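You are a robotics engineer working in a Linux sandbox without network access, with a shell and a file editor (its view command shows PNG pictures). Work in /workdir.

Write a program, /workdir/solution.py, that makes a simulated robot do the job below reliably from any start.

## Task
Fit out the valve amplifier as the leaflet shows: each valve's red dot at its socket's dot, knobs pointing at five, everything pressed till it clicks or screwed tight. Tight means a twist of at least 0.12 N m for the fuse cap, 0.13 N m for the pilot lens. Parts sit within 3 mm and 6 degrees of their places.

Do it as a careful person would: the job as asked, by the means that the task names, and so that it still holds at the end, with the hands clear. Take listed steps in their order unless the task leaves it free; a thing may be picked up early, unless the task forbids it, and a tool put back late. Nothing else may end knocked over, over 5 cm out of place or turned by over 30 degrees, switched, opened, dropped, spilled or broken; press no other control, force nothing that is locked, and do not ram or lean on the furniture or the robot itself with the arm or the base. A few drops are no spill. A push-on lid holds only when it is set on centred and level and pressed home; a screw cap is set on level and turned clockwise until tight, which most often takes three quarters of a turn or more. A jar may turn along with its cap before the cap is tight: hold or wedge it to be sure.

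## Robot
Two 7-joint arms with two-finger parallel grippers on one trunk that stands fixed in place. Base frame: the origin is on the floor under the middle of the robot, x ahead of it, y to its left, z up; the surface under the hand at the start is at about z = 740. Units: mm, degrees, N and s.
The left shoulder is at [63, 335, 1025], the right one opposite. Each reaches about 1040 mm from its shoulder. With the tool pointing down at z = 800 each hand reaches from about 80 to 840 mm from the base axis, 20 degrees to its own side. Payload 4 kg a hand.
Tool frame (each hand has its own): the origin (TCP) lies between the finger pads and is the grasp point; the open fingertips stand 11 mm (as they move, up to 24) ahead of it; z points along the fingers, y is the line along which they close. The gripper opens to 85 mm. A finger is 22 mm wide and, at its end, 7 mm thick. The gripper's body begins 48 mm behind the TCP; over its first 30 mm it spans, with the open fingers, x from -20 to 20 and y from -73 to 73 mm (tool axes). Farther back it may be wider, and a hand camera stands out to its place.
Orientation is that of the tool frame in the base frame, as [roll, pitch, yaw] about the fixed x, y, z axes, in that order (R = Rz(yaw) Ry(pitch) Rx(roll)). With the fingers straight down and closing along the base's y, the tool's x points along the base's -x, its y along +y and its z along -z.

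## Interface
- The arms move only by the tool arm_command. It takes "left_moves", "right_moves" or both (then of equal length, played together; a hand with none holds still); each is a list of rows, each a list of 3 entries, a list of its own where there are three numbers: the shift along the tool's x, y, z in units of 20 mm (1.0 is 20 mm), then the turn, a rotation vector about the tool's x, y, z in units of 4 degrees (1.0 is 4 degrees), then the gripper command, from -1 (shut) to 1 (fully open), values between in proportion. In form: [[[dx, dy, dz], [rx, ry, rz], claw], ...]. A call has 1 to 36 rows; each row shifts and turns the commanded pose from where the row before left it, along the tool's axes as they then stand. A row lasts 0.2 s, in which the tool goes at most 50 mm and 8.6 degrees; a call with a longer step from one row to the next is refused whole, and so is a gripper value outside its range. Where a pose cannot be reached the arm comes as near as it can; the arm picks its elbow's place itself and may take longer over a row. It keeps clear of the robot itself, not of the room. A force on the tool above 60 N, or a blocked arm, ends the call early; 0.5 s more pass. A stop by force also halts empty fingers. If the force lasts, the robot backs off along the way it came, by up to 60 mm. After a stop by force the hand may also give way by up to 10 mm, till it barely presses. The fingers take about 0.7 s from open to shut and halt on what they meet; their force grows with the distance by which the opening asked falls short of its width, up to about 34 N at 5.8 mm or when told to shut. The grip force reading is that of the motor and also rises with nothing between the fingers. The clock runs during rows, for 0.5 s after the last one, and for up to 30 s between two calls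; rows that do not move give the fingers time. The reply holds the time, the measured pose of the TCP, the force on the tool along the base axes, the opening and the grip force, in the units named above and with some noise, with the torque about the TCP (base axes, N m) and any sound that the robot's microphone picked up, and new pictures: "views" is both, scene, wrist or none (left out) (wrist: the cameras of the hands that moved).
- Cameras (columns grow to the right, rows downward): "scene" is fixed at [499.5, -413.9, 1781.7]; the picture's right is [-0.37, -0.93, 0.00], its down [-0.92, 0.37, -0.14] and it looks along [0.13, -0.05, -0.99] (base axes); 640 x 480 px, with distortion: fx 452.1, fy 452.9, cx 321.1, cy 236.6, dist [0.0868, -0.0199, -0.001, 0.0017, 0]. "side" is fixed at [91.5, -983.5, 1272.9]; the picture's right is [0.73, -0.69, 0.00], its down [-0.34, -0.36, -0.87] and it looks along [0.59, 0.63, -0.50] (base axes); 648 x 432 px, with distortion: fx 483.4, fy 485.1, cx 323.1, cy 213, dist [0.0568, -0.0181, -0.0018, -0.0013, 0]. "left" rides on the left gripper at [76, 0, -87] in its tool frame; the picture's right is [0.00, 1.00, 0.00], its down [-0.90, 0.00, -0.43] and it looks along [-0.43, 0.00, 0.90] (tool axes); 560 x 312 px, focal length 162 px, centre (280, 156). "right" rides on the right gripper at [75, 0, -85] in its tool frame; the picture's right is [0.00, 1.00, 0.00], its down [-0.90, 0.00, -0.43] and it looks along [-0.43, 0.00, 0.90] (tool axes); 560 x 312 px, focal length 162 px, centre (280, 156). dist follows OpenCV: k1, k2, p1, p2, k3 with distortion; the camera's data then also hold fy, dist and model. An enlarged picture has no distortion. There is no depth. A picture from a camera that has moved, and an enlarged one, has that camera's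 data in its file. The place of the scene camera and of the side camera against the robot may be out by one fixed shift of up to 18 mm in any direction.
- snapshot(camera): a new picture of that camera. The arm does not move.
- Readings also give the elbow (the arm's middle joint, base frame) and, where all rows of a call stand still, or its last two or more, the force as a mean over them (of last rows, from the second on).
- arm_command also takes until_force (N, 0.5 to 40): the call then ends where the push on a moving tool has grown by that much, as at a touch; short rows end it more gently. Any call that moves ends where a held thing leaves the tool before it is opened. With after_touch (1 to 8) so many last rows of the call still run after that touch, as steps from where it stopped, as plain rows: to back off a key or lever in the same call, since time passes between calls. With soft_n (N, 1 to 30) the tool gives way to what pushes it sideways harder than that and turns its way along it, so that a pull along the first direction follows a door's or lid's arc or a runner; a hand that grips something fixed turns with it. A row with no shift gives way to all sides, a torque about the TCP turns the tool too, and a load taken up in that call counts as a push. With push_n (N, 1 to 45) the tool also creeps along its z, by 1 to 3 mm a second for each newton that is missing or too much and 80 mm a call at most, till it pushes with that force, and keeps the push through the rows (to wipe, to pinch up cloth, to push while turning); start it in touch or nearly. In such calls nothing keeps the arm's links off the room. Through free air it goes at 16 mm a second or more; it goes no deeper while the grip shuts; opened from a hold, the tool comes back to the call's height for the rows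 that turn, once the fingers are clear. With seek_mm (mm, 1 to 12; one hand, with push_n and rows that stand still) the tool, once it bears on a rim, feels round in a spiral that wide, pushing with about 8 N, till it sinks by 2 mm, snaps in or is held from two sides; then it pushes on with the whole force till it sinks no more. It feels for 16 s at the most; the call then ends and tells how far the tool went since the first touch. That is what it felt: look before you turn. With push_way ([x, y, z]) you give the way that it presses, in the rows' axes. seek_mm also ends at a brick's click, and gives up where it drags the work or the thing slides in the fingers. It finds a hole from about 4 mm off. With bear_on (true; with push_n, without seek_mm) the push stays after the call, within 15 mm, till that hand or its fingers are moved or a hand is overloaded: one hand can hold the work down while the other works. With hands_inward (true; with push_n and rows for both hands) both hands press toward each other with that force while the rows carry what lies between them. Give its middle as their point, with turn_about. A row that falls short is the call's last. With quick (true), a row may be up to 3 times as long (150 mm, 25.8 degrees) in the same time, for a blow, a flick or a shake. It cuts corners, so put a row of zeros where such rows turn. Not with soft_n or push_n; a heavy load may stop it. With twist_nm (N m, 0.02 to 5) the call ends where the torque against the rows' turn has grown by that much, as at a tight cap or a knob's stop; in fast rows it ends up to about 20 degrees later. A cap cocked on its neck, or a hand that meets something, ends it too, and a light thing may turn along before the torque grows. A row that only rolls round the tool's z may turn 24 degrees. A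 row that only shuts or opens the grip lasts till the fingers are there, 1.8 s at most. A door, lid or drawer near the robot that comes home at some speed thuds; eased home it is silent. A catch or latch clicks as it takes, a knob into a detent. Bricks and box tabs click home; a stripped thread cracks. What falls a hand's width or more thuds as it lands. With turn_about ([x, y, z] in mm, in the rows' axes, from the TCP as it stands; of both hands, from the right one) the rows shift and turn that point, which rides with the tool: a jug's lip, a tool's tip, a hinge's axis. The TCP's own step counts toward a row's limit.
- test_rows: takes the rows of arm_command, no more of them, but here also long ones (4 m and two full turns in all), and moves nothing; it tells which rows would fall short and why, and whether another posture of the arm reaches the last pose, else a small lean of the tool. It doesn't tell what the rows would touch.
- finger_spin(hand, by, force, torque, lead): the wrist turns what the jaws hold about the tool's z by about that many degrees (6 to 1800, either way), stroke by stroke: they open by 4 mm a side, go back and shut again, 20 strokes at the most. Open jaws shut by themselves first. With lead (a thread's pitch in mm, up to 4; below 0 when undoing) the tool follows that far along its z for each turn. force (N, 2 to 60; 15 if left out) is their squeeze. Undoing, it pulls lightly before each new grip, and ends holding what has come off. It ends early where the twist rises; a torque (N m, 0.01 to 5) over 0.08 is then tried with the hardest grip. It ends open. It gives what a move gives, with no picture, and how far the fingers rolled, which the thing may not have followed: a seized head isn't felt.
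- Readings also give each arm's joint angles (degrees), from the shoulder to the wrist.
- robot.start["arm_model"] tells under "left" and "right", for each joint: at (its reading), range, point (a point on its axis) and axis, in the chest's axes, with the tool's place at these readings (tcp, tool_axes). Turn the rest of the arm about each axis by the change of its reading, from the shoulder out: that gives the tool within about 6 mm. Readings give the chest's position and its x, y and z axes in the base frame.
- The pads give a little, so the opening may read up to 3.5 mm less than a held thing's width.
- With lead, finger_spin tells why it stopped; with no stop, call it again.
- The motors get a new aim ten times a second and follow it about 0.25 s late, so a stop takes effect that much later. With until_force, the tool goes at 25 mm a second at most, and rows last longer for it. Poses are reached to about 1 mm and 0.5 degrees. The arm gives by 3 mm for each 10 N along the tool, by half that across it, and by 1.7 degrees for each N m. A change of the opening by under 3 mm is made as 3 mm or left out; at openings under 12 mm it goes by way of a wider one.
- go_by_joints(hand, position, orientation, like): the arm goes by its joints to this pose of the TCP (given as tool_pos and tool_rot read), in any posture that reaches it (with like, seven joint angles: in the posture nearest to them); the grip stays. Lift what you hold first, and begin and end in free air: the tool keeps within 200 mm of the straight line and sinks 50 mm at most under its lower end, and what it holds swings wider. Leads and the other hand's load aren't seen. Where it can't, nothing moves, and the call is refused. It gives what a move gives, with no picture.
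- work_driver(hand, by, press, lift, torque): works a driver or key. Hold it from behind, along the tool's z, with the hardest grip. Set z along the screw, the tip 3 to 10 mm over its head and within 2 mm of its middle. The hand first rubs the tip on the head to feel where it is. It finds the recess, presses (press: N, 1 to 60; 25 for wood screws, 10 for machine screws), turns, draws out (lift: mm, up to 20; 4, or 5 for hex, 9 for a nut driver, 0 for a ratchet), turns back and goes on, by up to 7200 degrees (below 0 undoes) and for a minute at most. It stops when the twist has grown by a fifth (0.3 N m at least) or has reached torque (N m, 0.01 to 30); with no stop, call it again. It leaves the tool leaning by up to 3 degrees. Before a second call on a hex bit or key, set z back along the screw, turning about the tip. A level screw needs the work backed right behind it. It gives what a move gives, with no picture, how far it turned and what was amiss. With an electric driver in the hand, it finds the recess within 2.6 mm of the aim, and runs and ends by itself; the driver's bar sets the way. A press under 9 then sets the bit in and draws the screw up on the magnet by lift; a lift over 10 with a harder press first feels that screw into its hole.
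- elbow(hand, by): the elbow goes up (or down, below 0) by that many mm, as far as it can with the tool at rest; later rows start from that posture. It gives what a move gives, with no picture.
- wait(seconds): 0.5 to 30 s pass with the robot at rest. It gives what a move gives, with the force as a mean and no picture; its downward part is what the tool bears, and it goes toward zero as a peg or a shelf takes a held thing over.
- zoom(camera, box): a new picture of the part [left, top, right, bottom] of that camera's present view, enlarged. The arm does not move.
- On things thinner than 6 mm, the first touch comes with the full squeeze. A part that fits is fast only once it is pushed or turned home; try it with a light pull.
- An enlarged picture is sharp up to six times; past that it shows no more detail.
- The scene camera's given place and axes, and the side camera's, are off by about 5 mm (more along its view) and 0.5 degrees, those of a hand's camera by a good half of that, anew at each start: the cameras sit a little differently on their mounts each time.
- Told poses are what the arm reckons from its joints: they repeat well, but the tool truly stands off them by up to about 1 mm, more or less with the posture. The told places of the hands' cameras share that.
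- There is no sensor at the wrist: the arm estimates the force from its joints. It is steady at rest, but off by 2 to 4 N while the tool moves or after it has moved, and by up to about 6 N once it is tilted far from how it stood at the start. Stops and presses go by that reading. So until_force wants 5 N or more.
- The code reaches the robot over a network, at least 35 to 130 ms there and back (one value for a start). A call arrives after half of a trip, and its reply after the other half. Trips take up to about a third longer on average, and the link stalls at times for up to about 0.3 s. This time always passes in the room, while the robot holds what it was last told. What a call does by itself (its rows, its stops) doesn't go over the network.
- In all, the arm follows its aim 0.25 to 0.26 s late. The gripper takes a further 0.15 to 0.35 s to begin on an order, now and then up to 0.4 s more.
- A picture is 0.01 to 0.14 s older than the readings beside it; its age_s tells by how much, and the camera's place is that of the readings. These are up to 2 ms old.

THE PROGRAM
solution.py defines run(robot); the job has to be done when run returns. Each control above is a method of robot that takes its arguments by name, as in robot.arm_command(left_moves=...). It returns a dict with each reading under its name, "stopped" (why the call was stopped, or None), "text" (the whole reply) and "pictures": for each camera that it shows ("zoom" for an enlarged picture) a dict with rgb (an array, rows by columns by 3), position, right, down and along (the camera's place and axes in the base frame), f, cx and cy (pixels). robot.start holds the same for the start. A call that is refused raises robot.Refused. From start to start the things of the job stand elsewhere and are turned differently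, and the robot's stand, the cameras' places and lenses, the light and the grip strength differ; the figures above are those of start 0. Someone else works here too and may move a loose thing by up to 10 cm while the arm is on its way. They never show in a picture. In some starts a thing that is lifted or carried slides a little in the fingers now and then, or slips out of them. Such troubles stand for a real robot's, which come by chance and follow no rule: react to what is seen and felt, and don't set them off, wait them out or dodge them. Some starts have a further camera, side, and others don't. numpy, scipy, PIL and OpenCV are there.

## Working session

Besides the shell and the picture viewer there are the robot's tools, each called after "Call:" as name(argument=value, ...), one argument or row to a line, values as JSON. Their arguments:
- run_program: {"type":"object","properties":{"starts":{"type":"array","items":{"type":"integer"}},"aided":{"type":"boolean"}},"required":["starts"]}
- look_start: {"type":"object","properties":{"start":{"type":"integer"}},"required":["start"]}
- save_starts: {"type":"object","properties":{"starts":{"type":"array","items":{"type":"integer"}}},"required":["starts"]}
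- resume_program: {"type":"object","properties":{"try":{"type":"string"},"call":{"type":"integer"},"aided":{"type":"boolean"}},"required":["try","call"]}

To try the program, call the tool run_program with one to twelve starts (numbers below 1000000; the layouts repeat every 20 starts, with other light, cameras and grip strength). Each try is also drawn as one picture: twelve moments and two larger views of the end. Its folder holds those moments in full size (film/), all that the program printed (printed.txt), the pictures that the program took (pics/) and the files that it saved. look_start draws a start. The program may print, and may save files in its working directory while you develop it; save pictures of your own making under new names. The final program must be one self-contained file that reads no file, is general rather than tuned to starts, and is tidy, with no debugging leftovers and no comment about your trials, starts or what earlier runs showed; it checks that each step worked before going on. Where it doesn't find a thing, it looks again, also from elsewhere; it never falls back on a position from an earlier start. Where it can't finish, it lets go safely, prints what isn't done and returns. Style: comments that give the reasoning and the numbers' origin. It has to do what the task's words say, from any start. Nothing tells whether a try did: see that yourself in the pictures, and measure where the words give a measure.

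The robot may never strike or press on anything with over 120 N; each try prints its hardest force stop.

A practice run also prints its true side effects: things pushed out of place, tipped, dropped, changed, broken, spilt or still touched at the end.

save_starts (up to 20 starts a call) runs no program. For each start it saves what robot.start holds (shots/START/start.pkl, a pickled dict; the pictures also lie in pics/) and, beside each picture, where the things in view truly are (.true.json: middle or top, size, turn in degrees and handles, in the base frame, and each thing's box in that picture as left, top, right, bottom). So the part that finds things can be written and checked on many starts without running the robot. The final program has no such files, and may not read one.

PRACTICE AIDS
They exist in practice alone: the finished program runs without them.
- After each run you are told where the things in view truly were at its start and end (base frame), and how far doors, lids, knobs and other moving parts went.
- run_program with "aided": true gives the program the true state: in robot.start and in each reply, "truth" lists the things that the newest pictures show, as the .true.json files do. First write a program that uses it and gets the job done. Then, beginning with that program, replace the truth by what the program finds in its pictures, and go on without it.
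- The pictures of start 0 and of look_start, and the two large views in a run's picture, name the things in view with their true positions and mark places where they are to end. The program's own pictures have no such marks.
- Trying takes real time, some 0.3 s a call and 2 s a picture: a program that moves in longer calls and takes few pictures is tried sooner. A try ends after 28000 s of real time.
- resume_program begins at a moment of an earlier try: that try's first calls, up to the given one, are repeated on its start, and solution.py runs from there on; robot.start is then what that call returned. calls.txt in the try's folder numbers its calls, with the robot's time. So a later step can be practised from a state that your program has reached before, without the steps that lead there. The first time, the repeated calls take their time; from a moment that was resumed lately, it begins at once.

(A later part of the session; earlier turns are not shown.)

Call:
run_program(
  starts=[253,256,257,258,259,260,261,262,263,264,265,266],
)

```text
start 253: the program ran to its end; ended at 1739 s after 763 calls; force stops 0; side effects: none; picture: runs/060_start253/film.png
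truly, at the start (base frame, mm): pilot bulb middle [475.0, -762.0, 752.0], turned 37.0 degrees; guard rail middle [792.0, -222.0, 814.0], turned 0.0 degrees; guard rail middle [840.0, -223.0, 814.0], turned 0.0 degrees; rectifier valve middle [688.0, -109.0, 756.0], turned -174.0 degrees; power valve middle [657.0, -93.0, 756.0], turned 174.0 degrees; power valve middle [539.0, -112.0, 756.0], turned -142.0 degrees; preamp valve middle [749.0, -243.0, 750.0], turned -12.0 degrees; shield can middle [457.0, -182.0, 754.0], turned -81.0 degrees; preamp valve middle [645.0, -245.0, 782.0], turned -45.0 degrees; shield can middle [469.0, -403.0, 754.0], turned -169.0 degrees; preamp valve middle [521.0, -258.0, 750.0], turned 152.0 degrees; shield can middle [574.0, -315.0, 754.0], turned -60.0 degrees; pointer knob middle [579.0, -383.0, 750.0], turned 66.0 degrees; pointer knob middle [544.0, -546.0, 750.0], turned 146.0 degrees; pointer knob middle [473.0, -541.0, 750.0], turned -44.0 degrees; fuse cap middle [555.0, -430.0, 750.0], turned -16.0 degrees
truly, at the end (base frame, mm): pilot bulb middle [678.0, -390.0, 806.0], turned 81.0 degrees; guard rail middle [741.0, -657.0, 844.0], turned -90.0 degrees; guard rail middle [739.0, -323.0, 844.0], turned -90.0 degrees; rectifier valve middle [795.0, -443.0, 838.0], turned -90.0 degrees; power valve middle [795.0, -494.0, 845.0], turned -90.0 degrees; power valve middle [795.0, -545.0, 845.0], turned -89.0 degrees; preamp valve middle [734.0, -574.0, 823.0], turned -90.0 degrees; shield can middle [734.0, -470.0, 826.0], turned 61.0 degrees; preamp valve middle [734.0, -470.0, 823.0], turned -90.0 degrees; shield can middle [734.0, -574.0, 826.0], turned 75.0 degrees; preamp valve middle [734.0, -522.0, 823.0],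 turned -89.0 degrees; shield can middle [734.0, -522.0, 826.0], turned 39.0 degrees; pointer knob middle [677.0, -590.0, 808.0], turned -89.0 degrees; pointer knob middle [677.0, -525.0, 808.0], turned -90.0 degrees; pointer knob middle [677.0, -460.0, 808.0], turned -90.0 degrees; fuse cap middle [728.0, -390.0, 807.0], turned -2.0 degrees

start 256: the program ran to its end; ended at 1937 s after 842 calls; force stops 0; side effects: none; picture: runs/060_start256/film.png
truly, at the start (base frame, mm): pilot bulb middle [584.0, -857.0, 752.0], turned -58.0 degrees; guard rail middle [797.0, -176.0, 814.0], turned 2.0 degrees; guard rail middle [845.0, -174.0, 814.0], turned 2.0 degrees; rectifier valve middle [705.0, -189.0, 791.0], turned -65.0 degrees; power valve middle [656.0, -112.0, 756.0], turned 131.0 degrees; power valve middle [470.0, -145.0, 756.0], turned 40.0 degrees; preamp valve middle [703.0, -286.0, 750.0], turned 81.0 degrees; shield can middle [410.0, -390.0, 754.0], turned 170.0 degrees; preamp valve middle [645.0, -245.0, 782.0], turned -45.0 degrees; shield can middle [742.0, -126.0, 754.0], turned 128.0 degrees; preamp valve middle [541.0, -226.0, 750.0], turned 1.0 degrees; shield can middle [602.0, -323.0, 754.0], turned 52.0 degrees; pointer knob middle [493.0, -489.0, 750.0], turned 27.0 degrees; pointer knob middle [553.0, -509.0, 750.0], turned -119.0 degrees; pointer knob middle [480.0, -617.0, 750.0], turned 80.0 degrees; fuse cap middle [572.0, -440.0, 750.0], turned -9.0 degrees
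truly, at the end (base frame, mm): pilot bulb middle [677.0, -390.0, 806.0], turned -12.0 degrees; guard rail middle [741.0, -657.0, 844.0], turned -90.0 degrees; guard rail middle [740.0, -323.0, 844.0], turned -90.0 degrees; rectifier valve middle [795.0, -443.0, 838.0], turned -90.0 degrees; power valve middle [795.0, -494.0, 845.0], turned -90.0 degrees; power valve middle [795.0, -545.0, 845.0], turned -91.0 degrees; preamp valve middle [734.0, -574.0, 823.0], turned -90.0 degrees; shield can middle [734.0, -574.0, 826.0], turned -60.0 degrees; preamp valve middle [734.0, -470.0, 823.0], turned -90.0 degrees; shield can middle [734.0, -470.0, 826.0], turned 60.0 degrees; preamp valve middle [734.0, -522.0, 823.0], turned -90.0 degrees; shield can middle [734.0, -522.0, 826.0], turned 30.0 degrees; pointer knob middle [677.0, -525.0, 808.0], turned -90.0 degrees; pointer knob middle [677.0, -460.0, 808.0], turned -90.0 degrees; pointer knob middle [677.0, -590.0, 808.0], turned -90.0 degrees; fuse cap middle [728.0, -390.0, 807.0], turned 14.0 degrees

start 257: the program ran to its end; ended at 1690 s after 724 calls; force stops 0; side effects: none; picture: runs/060_start257/film.png
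truly, at the start (base frame, mm): glass fuse middle [618.0, -713.0, 760.0], turned -108.0 degrees; pilot bulb middle [469.0, -666.0, 752.0], turned -127.0 degrees; guard rail middle [798.0, -203.0, 814.0], turned 14.0 degrees; guard rail middle [845.0, -192.0, 814.0], turned 14.0 degrees; rectifier valve middle [721.0, -141.0, 783.0], turned -121.0 degrees; power valve middle [646.0, -124.0, 756.0], turned -111.0 degrees; power valve middle [422.0, -264.0, 756.0], turned 7.0 degrees; preamp valve middle [712.0, -259.0, 782.0], turned -121.0 degrees; shield can middle [529.0, -469.0, 754.0], turned -23.0 degrees; preamp valve middle [652.0, -259.0, 782.0], turned -46.0 degrees; shield can middle [502.0, -394.0, 754.0], turned 21.0 degrees; preamp valve middle [592.0, -258.0, 782.0], turned -76.0 degrees; shield can middle [573.0, -345.0, 754.0], turned -83.0 degrees; pointer knob middle [561.0, -531.0, 750.0], turned 176.0 degrees; pointer knob middle [571.0, -599.0, 750.0], turned 100.0 degrees; pointer knob middle [462.0, -514.0, 750.0], turned 12.0 degrees
truly, at the end (base frame, mm): glass fuse middle [728.0, -390.0, 798.0], turned -78.0 degrees; pilot bulb middle [678.0, -390.0, 806.0], turned -82.0 degrees; guard rail middle [740.0, -657.0, 844.0], turned 90.0 degrees; guard rail middle [740.0, -323.0, 844.0], turned 90.0 degrees; rectifier valve middle [795.0, -443.0, 838.0], turned -89.0 degrees; power valve middle [795.0, -545.0, 845.0], turned -89.0 degrees; power valve middle [795.0, -494.0, 845.0], turned -90.0 degrees; preamp valve middle [734.0, -574.0, 823.0], turned -91.0 degrees; shield can middle [734.0, -522.0, 826.0], turned 35.0 degrees; preamp valve middle [734.0, -470.0, 823.0], turned -90.0 degrees; shield can middle [734.0, -470.0, 826.0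], turned 46.0 degrees; preamp valve middle [734.0, -522.0, 823.0], turned -90.0 degrees; shield can middle [734.0, -574.0, 826.0], turned 46.0 degrees; pointer knob middle [677.0, -460.0, 808.0], turned -91.0 degrees; pointer knob middle [677.0, -590.0, 808.0], turned -91.0 degrees; pointer knob middle [677.0, -525.0, 808.0], turned -91.0 degrees

start 258: the program ran to its end; ended at 2261 s after 1022 calls; force stops 0; side effects: none; picture: runs/060_start258/film.png
truly, at the start (base frame, mm): pilot bulb middle [607.0, -469.0, 752.0], turned -131.0 degrees; guard rail middle [791.0, -210.0, 814.0], turned 0.0 degrees; guard rail middle [839.0, -210.0, 814.0], turned 0.0 degrees; rectifier valve middle [730.0, -140.0, 756.0], turned -99.0 degrees; power valve middle [636.0, -86.0, 756.0], turned -14.0 degrees; power valve middle [567.0, -109.0, 756.0], turned -33.0 degrees; preamp valve middle [705.0, -245.0, 782.0], turned -120.0 degrees; shield can middle [562.0, -411.0, 754.0], turned -18.0 degrees; preamp valve middle [645.0, -245.0, 782.0], turned -45.0 degrees; shield can middle [505.0, -526.0, 754.0], turned -99.0 degrees; preamp valve middle [497.0, -203.0, 750.0], turned 152.0 degrees; shield can middle [463.0, -416.0, 754.0], turned 39.0 degrees; pointer knob middle [559.0, -530.0, 750.0], turned 43.0 degrees; pointer knob middle [594.0, -587.0, 750.0], turned 100.0 degrees; pointer knob middle [572.0, -727.0, 750.0], turned -32.0 degrees; fuse cap middle [463.0, -585.0, 750.0], turned -97.0 degrees
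truly, at the end (base frame, mm): pilot bulb middle [679.0, -390.0, 806.0], turned -116.0 degrees; guard rail middle [741.0, -657.0, 844.0], turned -90.0 degrees; guard rail middle [739.0, -323.0, 844.0], turned -90.0 degrees; rectifier valve middle [795.0, -443.0, 838.0], turned -90.0 degrees; power valve middle [795.0, -545.0, 845.0], turned -90.0 degrees; power valve middle [795.0, -494.0, 845.0], turned -89.0 degrees; preamp valve middle [734.0, -522.0, 823.0], turned -91.0 degrees; shield can middle [734.0, -522.0, 826.0], turned -103.0 degrees; preamp valve middle [734.0, -470.0, 823.0], turned -91.0 degrees; shield can middle [734.0, -574.0, 826.0], turned 153.0 degrees; preamp valve middle [734.0, -574.0, 823.0], turned -90.0 degrees; shield can middle [734.0, -470.0, 826.0], turned 60.0 degrees; pointer knob middle [677.0, -590.0, 808.0], turned -91.0 degrees; pointer knob middle [677.0, -525.0, 808.0], turned -90.0 degrees; pointer knob middle [677.0, -460.0, 808.0], turned -90.0 degrees; fuse cap middle [728.0, -390.0, 807.0], turned -43.0 degrees

start 259: the program ran to its end; ended at 1463 s after 653 calls; force stops 0; side effects: none; picture: runs/060_start259/film.png
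truly, at the start (base frame, mm): glass fuse middle [645.0, -736.0, 760.0], turned -95.0 degrees; pilot bulb middle [769.0, -845.0, 752.0], turned -135.0 degrees; guard rail middle [791.0, -180.0, 814.0], turned 2.0 degrees; guard rail middle [839.0, -178.0, 814.0], turned 2.0 degrees; rectifier valve middle [709.0, -151.0, 791.0], turned -65.0 degrees; power valve middle [649.0, -151.0, 798.0], turned -130.0 degrees; power valve middle [505.0, -233.0, 756.0], turned -179.0 degrees; preamp valve middle [710.0, -207.0, 782.0], turned -120.0 degrees; shield can middle [430.0, -452.0, 754.0], turned -7.0 degrees; preamp valve middle [650.0, -207.0, 782.0], turned -45.0 degrees; shield can middle [472.0, -358.0, 754.0], turned 6.0 degrees; preamp valve middle [592.0, -265.0, 750.0], turned -169.0 degrees; shield can middle [542.0, -417.0, 754.0], turned 111.0 degrees; pointer knob middle [549.0, -525.0, 750.0], turned -44.0 degrees; pointer knob middle [569.0, -653.0, 750.0], turned -34.0 degrees; pointer knob middle [433.0, -658.0, 750.0], turned 103.0 degrees
truly, at the end (base frame, mm): glass fuse middle [728.0, -389.0, 798.0], turned -65.0 degrees; pilot bulb middle [679.0, -390.0, 806.0], turned -75.0 degrees; guard rail middle [741.0, -657.0, 844.0], turned -90.0 degrees; guard rail middle [739.0, -323.0, 844.0], turned -90.0 degrees; rectifier valve middle [795.0, -443.0, 838.0], turned -90.0 degrees; power valve middle [795.0, -545.0, 845.0], turned -89.0 degrees; power valve middle [795.0, -494.0, 845.0], turned -89.0 degrees; preamp valve middle [734.0, -522.0, 823.0], turned -90.0 degrees; shield can middle [734.0, -522.0, 826.0], turned 33.0 degrees; preamp valve middle [734.0, -470.0, 823.0], turned -90.0 degrees; shield can middle [734.0, -470.0, 826.0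], turned 46.0 degrees; preamp valve middle [734.0, -574.0, 823.0], turned -91.0 degrees; shield can middle [734.0, -574.0, 826.0], turned 62.0 degrees; pointer knob middle [677.0, -460.0, 808.0], turned -90.0 degrees; pointer knob middle [677.0, -525.0, 808.0], turned -90.0 degrees; pointer knob middle [677.0, -590.0, 808.0], turned -90.0 degrees

start 260: the program ran to its end; ended at 1729 s after 753 calls; force stops 0; side effects: none; picture: runs/060_start260/film.png
truly, at the start (base frame, mm): glass fuse middle [659.0, -757.0, 760.0], turned -75.0 degrees; pilot bulb middle [451.0, -706.0, 752.0], turned -8.0 degrees; guard rail middle [805.0, -179.0, 814.0], turned 0.0 degrees; guard rail middle [853.0, -180.0, 814.0], turned 0.0 degrees; rectifier valve middle [717.0, -192.0, 791.0], turned -65.0 degrees; power valve middle [657.0, -192.0, 798.0], turned -130.0 degrees; power valve middle [488.0, -140.0, 756.0], turned 52.0 degrees; preamp valve middle [716.0, -248.0, 782.0], turned -120.0 degrees; shield can middle [535.0, -373.0, 754.0], turned -19.0 degrees; preamp valve middle [656.0, -248.0, 782.0], turned -45.0 degrees; shield can middle [504.0, -288.0, 754.0], turned 133.0 degrees; preamp valve middle [522.0, -233.0, 750.0], turned 163.0 degrees; shield can middle [559.0, -447.0, 754.0], turned 109.0 degrees; pointer knob middle [519.0, -527.0, 750.0], turned 77.0 degrees; pointer knob middle [586.0, -546.0, 750.0], turned 44.0 degrees; pointer knob middle [466.0, -533.0, 750.0], turned -35.0 degrees
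truly, at the end (base frame, mm): glass fuse middle [728.0, -390.0, 798.0], turned -44.0 degrees; pilot bulb middle [678.0, -390.0, 806.0], turned 38.0 degrees; guard rail middle [740.0, -657.0, 844.0], turned -90.0 degrees; guard rail middle [740.0, -324.0, 844.0], turned -90.0 degrees; rectifier valve middle [795.0, -443.0, 838.0], turned -90.0 degrees; power valve middle [795.0, -545.0, 845.0], turned -89.0 degrees; power valve middle [795.0, -494.0, 845.0], turned -89.0 degrees; preamp valve middle [734.0, -522.0, 823.0], turned -90.0 degrees; shield can middle [734.0, -470.0, 826.0], turned -92.0 degrees; preamp valve middle [734.0, -470.0, 823.0], turned -90.0 degrees; shield can middle [734.0, -522.0, 826.0], turned 30.0 degrees; preamp valve middle [734.0, -574.0, 823.0], turned -90.0 degrees; shield can middle [734.0, -574.0, 826.0], turned 122.0 degrees; pointer knob middle [677.0, -525.0, 808.0], turned -90.0 degrees; pointer knob middle [677.0, -590.0, 808.0], turned -91.0 degrees; pointer knob middle [677.0, -460.0, 808.0], turned -90.0 degrees

start 261: the program ran to its end; ended at 1863 s after 843 calls; force stops 0; side effects: none; picture: runs/060_start261/film.png
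truly, at the start (base frame, mm): pilot bulb middle [651.0, -697.0, 752.0], turned -67.0 degrees; guard rail middle [774.0, -175.0, 814.0], turned -16.0 degrees; guard rail middle [820.0, -189.0, 814.0], turned -16.0 degrees; rectifier valve middle [638.0, -114.0, 756.0], turned 64.0 degrees; power valve middle [610.0, -180.0, 798.0], turned -133.0 degrees; power valve middle [552.0, -131.0, 756.0], turned -87.0 degrees; preamp valve middle [709.0, -248.0, 750.0], turned -176.0 degrees; shield can middle [494.0, -375.0, 754.0], turned 112.0 degrees; preamp valve middle [608.0, -236.0, 782.0], turned -48.0 degrees; shield can middle [578.0, -353.0, 754.0], turned -51.0 degrees; preamp valve middle [495.0, -206.0, 750.0], turned 176.0 degrees; shield can middle [475.0, -612.0, 754.0], turned 8.0 degrees; pointer knob middle [569.0, -486.0, 750.0], turned -54.0 degrees; pointer knob middle [512.0, -533.0, 750.0], turned 108.0 degrees; pointer knob middle [599.0, -549.0, 750.0], turned 174.0 degrees; fuse cap middle [578.0, -416.0, 750.0], turned 121.0 degrees
truly, at the end (base frame, mm): pilot bulb middle [677.0, -390.0, 806.0], turned 23.0 degrees; guard rail middle [740.0, -657.0, 844.0], turned -90.0 degrees; guard rail middle [741.0, -323.0, 844.0], turned -90.0 degrees; rectifier valve middle [795.0, -443.0, 838.0], turned -90.0 degrees; power valve middle [795.0, -545.0, 845.0], turned -90.0 degrees; power valve middle [795.0, -494.0, 845.0], turned -91.0 degrees; preamp valve middle [734.0, -574.0, 823.0], turned -90.0 degrees; shield can middle [734.0, -470.0, 826.0], turned -69.0 degrees; preamp valve middle [734.0, -470.0, 823.0], turned -91.0 degrees; shield can middle [734.0, -522.0, 826.0], turned 45.0 degrees; preamp valve middle [734.0, -522.0, 823.0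], turned -90.0 degrees; shield can middle [734.0, -574.0, 826.0], turned 62.0 degrees; pointer knob middle [677.0, -460.0, 808.0], turned -89.0 degrees; pointer knob middle [677.0, -590.0, 808.0], turned -90.0 degrees; pointer knob middle [677.0, -525.0, 808.0], turned -90.0 degrees; fuse cap middle [728.0, -390.0, 807.0], turned 136.0 degrees

start 262: the program ran to its end; ended at 1759 s after 789 calls; force stops 0; side effects: none; picture: runs/060_start262/film.png
truly, at the start (base frame, mm): glass fuse middle [576.0, -702.0, 760.0], turned -81.0 degrees; pilot bulb middle [474.0, -681.0, 752.0], turned -28.0 degrees; guard rail middle [713.0, -211.0, 814.0], turned 5.0 degrees; guard rail middle [761.0, -206.0, 814.0], turned 5.0 degrees; rectifier valve middle [624.0, -153.0, 756.0], turned -86.0 degrees; power valve middle [562.0, -117.0, 756.0], turned -85.0 degrees; power valve middle [451.0, -189.0, 756.0], turned 147.0 degrees; preamp valve middle [592.0, -294.0, 750.0], turned 89.0 degrees; shield can middle [587.0, -435.0, 754.0], turned 130.0 degrees; preamp valve middle [562.0, -247.0, 782.0], turned -58.0 degrees; shield can middle [443.0, -420.0, 754.0], turned -44.0 degrees; preamp valve middle [484.0, -283.0, 750.0], turned -116.0 degrees; shield can middle [592.0, -508.0, 754.0], turned -20.0 degrees; pointer knob middle [492.0, -587.0, 750.0], turned -13.0 degrees; pointer knob middle [572.0, -609.0, 750.0], turned 114.0 degrees; pointer knob middle [415.0, -580.0, 750.0], turned -160.0 degrees
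truly, at the end (base frame, mm): pilot bulb middle [678.0, -389.0, 806.0], turned 17.0 degrees; guard rail middle [741.0, -657.0, 844.0], turned -90.0 degrees; guard rail middle [740.0, -323.0, 844.0], turned -90.0 degrees; rectifier valve middle [795.0, -443.0, 838.0], turned -90.0 degrees; power valve middle [795.0, -545.0, 845.0], turned -90.0 degrees; power valve middle [795.0, -494.0, 845.0], turned -90.0 degrees; preamp valve middle [734.0, -574.0, 823.0], turned -90.0 degrees; shield can middle [734.0, -522.0, 826.0], turned 103.0 degrees; preamp valve middle [734.0, -470.0, 823.0], turned -90.0 degrees; shield can middle [734.0, -470.0, 826.0], turned -73.0 degrees; preamp valve middle [734.0, -522.0, 823.0], turned -91.0 degrees; shield can middle [734.0, -574.0, 826.0], turned -16.0 degrees; pointer knob middle [677.0, -525.0, 808.0], turned -89.0 degrees; pointer knob middle [677.0, -590.0, 808.0], turned -90.0 degrees; pointer knob middle [677.0, -460.0, 808.0], turned -89.0 degrees; fuse cap middle [728.0, -390.0, 807.0], turned 126.0 degrees

start 263: the program ran to its end; ended at 1727 s after 781 calls; force stops 0; side effects: none; picture: runs/060_start263/film.png
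truly, at the start (base frame, mm): glass fuse middle [626.0, -714.0, 760.0], turned -99.0 degrees; pilot bulb middle [566.0, -597.0, 752.0], turned 113.0 degrees; guard rail middle [794.0, -207.0, 814.0], turned 11.0 degrees; guard rail middle [841.0, -198.0, 814.0], turned 11.0 degrees; rectifier valve middle [661.0, -128.0, 756.0], turned -119.0 degrees; power valve middle [646.0, -193.0, 798.0], turned -129.0 degrees; power valve middle [474.0, -172.0, 756.0], turned -108.0 degrees; preamp valve middle [708.0, -248.0, 782.0], turned -119.0 degrees; shield can middle [607.0, -539.0, 754.0], turned -96.0 degrees; preamp valve middle [648.0, -249.0, 782.0], turned -44.0 degrees; shield can middle [549.0, -498.0, 754.0], turned -160.0 degrees; preamp valve middle [508.0, -272.0, 750.0], turned -37.0 degrees; shield can middle [565.0, -406.0, 754.0], turned 7.0 degrees; pointer knob middle [483.0, -480.0, 750.0], turned -73.0 degrees; pointer knob middle [609.0, -636.0, 750.0], turned -166.0 degrees; pointer knob middle [494.0, -715.0, 750.0], turned 80.0 degrees
truly, at the end (base frame, mm): glass fuse middle [728.0, -390.0, 798.0], turned -69.0 degrees; pilot bulb middle [678.0, -389.0, 806.0], turned 142.0 degrees; guard rail middle [741.0, -656.0, 844.0], turned 90.0 degrees; guard rail middle [741.0, -322.0, 844.0], turned 90.0 degrees; rectifier valve middle [795.0, -443.0, 838.0], turned -90.0 degrees; power valve middle [795.0, -545.0, 845.0], turned -90.0 degrees; power valve middle [795.0, -494.0, 845.0], turned -90.0 degrees; preamp valve middle [734.0, -522.0, 823.0], turned -90.0 degrees; shield can middle [734.0, -574.0, 826.0], turned -92.0 degrees; preamp valve middle [734.0, -470.0, 823.0], turned -90.0 degrees; shield can middle [734.0, -522.0, 826.0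], turned -105.0 degrees; preamp valve middle [734.0, -574.0, 823.0], turned -90.0 degrees; shield can middle [734.0, -470.0, 826.0], turned -88.0 degrees; pointer knob middle [677.0, -460.0, 808.0], turned -89.0 degrees; pointer knob middle [677.0, -590.0, 808.0], turned -90.0 degrees; pointer knob middle [677.0, -525.0, 808.0], turned -90.0 degrees

start 264: the program ran to its end; ended at 1886 s after 817 calls; force stops 0; side effects: none; picture: runs/060_start264/film.png
truly, at the start (base frame, mm): pilot bulb middle [425.0, -678.0, 752.0], turned 1.0 degrees; guard rail middle [805.0, -217.0, 814.0], turned -2.0 degrees; guard rail middle [853.0, -219.0, 814.0], turned -2.0 degrees; rectifier valve middle [657.0, -126.0, 756.0], turned 93.0 degrees; power valve middle [645.0, -189.0, 798.0], turned -130.0 degrees; power valve middle [383.0, -274.0, 756.0], turned -48.0 degrees; preamp valve middle [746.0, -220.0, 750.0], turned -178.0 degrees; shield can middle [582.0, -450.0, 754.0], turned -128.0 degrees; preamp valve middle [627.0, -293.0, 750.0], turned -98.0 degrees; shield can middle [479.0, -217.0, 754.0], turned -10.0 degrees; preamp valve middle [485.0, -271.0, 750.0], turned -112.0 degrees; shield can middle [569.0, -369.0, 754.0], turned -154.0 degrees; pointer knob middle [532.0, -572.0, 750.0], turned 67.0 degrees; pointer knob middle [562.0, -520.0, 750.0], turned -91.0 degrees; pointer knob middle [505.0, -680.0, 750.0], turned 29.0 degrees; fuse cap middle [473.0, -843.0, 750.0], turned -141.0 degrees
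truly, at the end (base frame, mm): pilot bulb middle [678.0, -390.0, 806.0], turned 46.0 degrees; guard rail middle [741.0, -657.0, 844.0], turned -90.0 degrees; guard rail middle [740.0, -323.0, 844.0], turned -90.0 degrees; rectifier valve middle [795.0, -443.0, 838.0], turned -90.0 degrees; power valve middle [795.0, -545.0, 845.0], turned -90.0 degrees; power valve middle [795.0, -494.0, 845.0], turned -89.0 degrees; preamp valve middle [734.0, -522.0, 823.0], turned -90.0 degrees; shield can middle [734.0, -522.0, 826.0], turned 87.0 degrees; preamp valve middle [734.0, -574.0, 823.0], turned -90.0 degrees; shield can middle [734.0, -470.0, 826.0], turned 117.0 degrees; preamp valve middle [734.0, -470.0, 823.0], turned -90.0 degrees; shield can middle [734.0, -574.0, 826.0], turned -63.0 degrees; pointer knob middle [677.0, -525.0, 808.0], turned -91.0 degrees; pointer knob middle [677.0, -460.0, 808.0], turned -90.0 degrees; pointer knob middle [677.0, -590.0, 808.0], turned -89.0 degrees; fuse cap middle [728.0, -390.0, 807.0], turned -135.0 degrees

start 265: the program ran to its end; ended at 1462 s after 636 calls; force stops 0; side effects: none; picture: runs/060_start265/film.png
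truly, at the start (base frame, mm): pilot bulb middle [580.0, -443.0, 752.0], turned 105.0 degrees; guard rail middle [788.0, -195.0, 814.0], turned 1.0 degrees; guard rail middle [836.0, -193.0, 814.0], turned 1.0 degrees; rectifier valve middle [674.0, -107.0, 756.0], turned -8.0 degrees; power valve middle [645.0, -189.0, 798.0], turned -130.0 degrees; power valve middle [481.0, -315.0, 756.0], turned -3.0 degrees; preamp valve middle [705.0, -245.0, 782.0], turned -120.0 degrees; shield can middle [499.0, -624.0, 754.0], turned 30.0 degrees; preamp valve middle [645.0, -245.0, 782.0], turned -45.0 degrees; shield can middle [602.0, -379.0, 754.0], turned -3.0 degrees; preamp valve middle [426.0, -348.0, 750.0], turned 65.0 degrees; shield can middle [445.0, -403.0, 754.0], turned 82.0 degrees; pointer knob middle [453.0, -509.0, 750.0], turned -90.0 degrees; pointer knob middle [601.0, -588.0, 750.0], turned 117.0 degrees; pointer knob middle [619.0, -713.0, 750.0], turned -62.0 degrees; fuse cap middle [559.0, -735.0, 750.0], turned 121.0 degrees
truly, at the end (base frame, mm): pilot bulb middle [678.0, -390.0, 806.0], turned 120.0 degrees; guard rail middle [741.0, -657.0, 844.0], turned -90.0 degrees; guard rail middle [740.0, -322.0, 844.0], turned -90.0 degrees; rectifier valve middle [795.0, -443.0, 838.0], turned -90.0 degrees; power valve middle [795.0, -545.0, 845.0], turned -90.0 degrees; power valve middle [795.0, -494.0, 845.0], turned -91.0 degrees; preamp valve middle [734.0, -522.0, 823.0], turned -90.0 degrees; shield can middle [734.0, -522.0, 826.0], turned 47.0 degrees; preamp valve middle [734.0, -470.0, 823.0], turned -91.0 degrees; shield can middle [734.0, -574.0, 826.0], turned -46.0 degrees; preamp valve middle [734.0, -574.0, 823.0], turned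 -91.0 degrees; shield can middle [734.0, -470.0, 826.0], turned 61.0 degrees; pointer knob middle [677.0, -460.0, 808.0], turned -90.0 degrees; pointer knob middle [677.0, -590.0, 808.0], turned -90.0 degrees; pointer knob middle [677.0, -525.0, 808.0], turned -90.0 degrees; fuse cap middle [728.0, -390.0, 807.0], turned 168.0 degrees

start 266: the program ran to its end; ended at 1696 s after 711 calls; force stops 0; side effects: none; picture: runs/060_start266/film.png
truly, at the start (base frame, mm): glass fuse middle [601.0, -718.0, 760.0], turned -103.0 degrees; pilot bulb middle [488.0, -667.0, 752.0], turned -56.0 degrees; guard rail middle [804.0, -198.0, 814.0], turned 2.0 degrees; guard rail middle [852.0, -197.0, 814.0], turned 2.0 degrees; rectifier valve middle [716.0, -98.0, 756.0], turned 63.0 degrees; power valve middle [642.0, -128.0, 756.0], turned 97.0 degrees; power valve middle [518.0, -111.0, 756.0], turned -17.0 degrees; preamp valve middle [721.0, -260.0, 782.0], turned -122.0 degrees; shield can middle [562.0, -409.0, 754.0], turned 154.0 degrees; preamp valve middle [661.0, -258.0, 782.0], turned -47.0 degrees; shield can middle [495.0, -318.0, 754.0], turned -64.0 degrees; preamp valve middle [496.0, -220.0, 750.0], turned -168.0 degrees; shield can middle [577.0, -476.0, 754.0], turned -23.0 degrees; pointer knob middle [521.0, -575.0, 750.0], turned 33.0 degrees; pointer knob middle [579.0, -561.0, 750.0], turned 73.0 degrees; pointer knob middle [442.0, -546.0, 750.0], turned -84.0 degrees
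truly, at the end (base frame, mm): glass fuse middle [728.0, -390.0, 798.0], turned -73.0 degrees; pilot bulb middle [678.0, -390.0, 806.0], turned -15.0 degrees; guard rail middle [741.0, -657.0, 844.0], turned -90.0 degrees; guard rail middle [741.0, -323.0, 844.0], turned -90.0 degrees; rectifier valve middle [795.0, -443.0, 838.0], turned -90.0 degrees; power valve middle [795.0, -494.0, 845.0], turned -89.0 degrees; power valve middle [795.0, -545.0, 845.0], turned -90.0 degrees; preamp valve middle [734.0, -522.0, 823.0], turned -92.0 degrees; shield can middle [734.0, -574.0, 826.0], turned 82.0 degrees; preamp valve middle [734.0, -470.0, 823.0], turned -91.0 degrees; shield can middle [734.0, -470.0, 826.0], turned 47.0 degrees; preamp valve middle [734.0, -574.0, 823.0], turned -90.0 degrees; shield can middle [734.0, -522.0, 826.0], turned 46.0 degrees; pointer knob middle [677.0, -525.0, 808.0], turned -90.0 degrees; pointer knob middle [677.0, -590.0, 808.0], turned -90.0 degrees; pointer knob middle [677.0, -460.0, 808.0], turned -90.0 degrees
```

```bash
cd /workdir; cat hs.sh; ./hs.sh 060; for d in runs/060_*; do echo $d $(grep -c "rose to the torque" $d/*.txt | tr '\n' ' ') ; cat $d/printed.txt | tail -2 | cut -c1-200; done
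```

```text
#!/bin/bash
# hitch summary
for r in runs/$1*; do echo "== $r $(tail -1 $r/log.txt | awk '{print $1}')s $(grep -m1 STOCK $r/log.txt | sed 's/.*missing//') $(grep -h finger $r/log.txt | grep -o 'rolled: [0-9]*' | awk '{printf $2" "}')"; grep ' ! \|> nudge\|CRASH\|left the tool' $r/log.txt | grep -v '! \(restage\|install\|fit_part\) .*\(no longer\|met some\|did not shut\)' | sed "s/ valve//g; s/'//g; s/  */ /g; s/\[ /[/g; s/^ *[0-9]* //; s/ s[0-9].*//" | cut -c1-${W:-90} | head -${N:-14}; done
== runs/060_start253 917s  {} 684 682 
140 > nudge rectifier [687.7 -109.2 757.1] L88
360 > nudge preamp [749.9 -243.2 751.4] L-99
439 arm_co {} [432.9 -587.9 827.2] F [-3.3 -2.1 0.1] w 0.0 [stopped in row 3 (right hand):
439 ! put_down stopped in row 3 (right hand): the held thing left the tool; the commanded 
439 ! restage stopped in row 3 (right hand): the held thing left the tool; the commanded p
439 > recover stopped in row 3 (right hand): the held thing left the tool; the commanded p
== runs/060_start256 993s  {} 682 682 
160 ! grasp the power is no longer where it was
323 > nudge preamp [703.2 -286.1 751. ] L167
423 ! grasp the shield can is no longer where it was
527 arm_co {} [441.1 -556.4 817.1] F [0.5 0. -1.6] w 0.0 [stopped in row 17 (right hand): 
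527 ! put_down stopped in row 17 (right hand): the held thing left the tool; the commanded
527 ! restage stopped in row 17 (right hand): the held thing left the tool; the commanded 
527 > recover stopped in row 17 (right hand): the held thing left the tool; the commanded 
== runs/060_start257 864s  {} 683 681 
164 ! grasp the power is no longer where it was
244 ! put_down the power did not stay where it was put
244 ! restage the power did not stay where it was put
447 ! grasp the shield can is no longer where it was
== runs/060_start258 1169s  {} 683 682 
127 > nudge rectifier [728. -139.9 757. ] L-18
228 ! put_down the power did not stay where it was put
228 ! restage the power did not stay where it was put
455 ! put_down the power did not stay where it was put
455 ! restage the power did not stay where it was put
== runs/060_start259 789s  {} 682 720 2 
== runs/060_start260 934s  {} 684 682 
192 ! put_down the power did not stay where it was put
192 ! restage the power did not stay where it was put
229 ! grasp the power is no longer where it was
656 ! install the knob does not click home
== runs/060_start261 947s  {} 720 1 682 
219 ! put_down the power did not stay where it was put
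219 ! restage the power did not stay where it was put
362 > nudge preamp [708.4 -249. 750.8] L-88
451 ! grasp the shield can is no longer where it was
558 ! grasp the shield can is no longer where it was
== runs/060_start262 916s  {} 683 720 2 
345 ! make_room the fingers cant get at the preamp
370 > nudge rack [569.2 -218.2 750.9] yaw-13.6
== runs/060_start263 914s  {'fuse cap': 1} 683 682 
183 ! grasp the rectifier is no longer where it was
272 ! grasp the power is no longer where it was
294 ! grasp the power is no longer where it was
602 ! grasp the pilot lens is no longer where it was
== runs/060_start264 966s  {} 683 720 21 
290 > nudge preamp [746.3 -219.7 751. ] L-90
349 > nudge preamp [626.3 -293. 751. ] L-8
435 arm_co {} [478.3 -331.7 830.6] F [0.7 -0.1 -0.8] w 0.0 [stopped in row 13 (right hand)
435 ! put_down stopped in row 13 (right hand): the held thing left the tool; the commanded
435 ! restage stopped in row 13 (right hand): the held thing left the tool; the commanded 
435 > recover stopped in row 13 (right hand): the held thing left the tool; the commanded 
== runs/060_start265 781s  {} 720 152 681 
== runs/060_start266 892s  {} 682 682 
runs/060_start253 runs/060_start253/calls.txt:0 runs/060_start253/elbow.txt:0 runs/060_start253/log.txt:2 runs/060_start253/printed.txt:0
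runs/060_start256 runs/060_start256/calls.txt:0 runs/060_start256/elbow.txt:0 runs/060_start256/log.txt:2 runs/060_start256/printed.txt:0
runs/060_start257 runs/060_start257/calls.txt:0 runs/060_start257/elbow.txt:0 runs/060_start257/log.txt:2 runs/060_start257/printed.txt:0
runs/060_start258 runs/060_start258/calls.txt:0 runs/060_start258/elbow.txt:0 runs/060_start258/log.txt:2 runs/060_start258/printed.txt:0
runs/060_start259 runs/060_start259/calls.txt:0 runs/060_start259/elbow.txt:0 runs/060_start259/log.txt:2 runs/060_start259/printed.txt:0
runs/060_start260 runs/060_start260/calls.txt:0 runs/060_start260/elbow.txt:0 runs/060_start260/log.txt:2 runs/060_start260/printed.txt:0
runs/060_start261 runs/060_start261/calls.txt:0 runs/060_start261/elbow.txt:0 runs/060_start261/log.txt:2 runs/060_start261/printed.txt:0
runs/060_start262 runs/060_start262/calls.txt:0 runs/060_start262/elbow.txt:0 runs/060_start262/log.txt:2 runs/060_start262/printed.txt:0
runs/060_start263 runs/060_start263/calls.txt:0 runs/060_start263/elbow.txt:0 runs/060_start263/log.txt:2 runs/060_start263/printed.txt:0
runs/060_start264 runs/060_start264/calls.txt:0 runs/060_start264/elbow.txt:0 runs/060_start264/log.txt:2 runs/060_start264/printed.txt:0
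runs/060_start265 runs/060_start265/calls.txt:0 runs/060_start265/elbow.txt:0 runs/060_start265/log.txt:2 runs/060_start265/printed.txt:0
runs/060_start266 runs/060_start266/calls.txt:0 runs/060_start266/elbow.txt:0 runs/060_start266/log.txt:2 runs/060_start266/printed.txt:0
```

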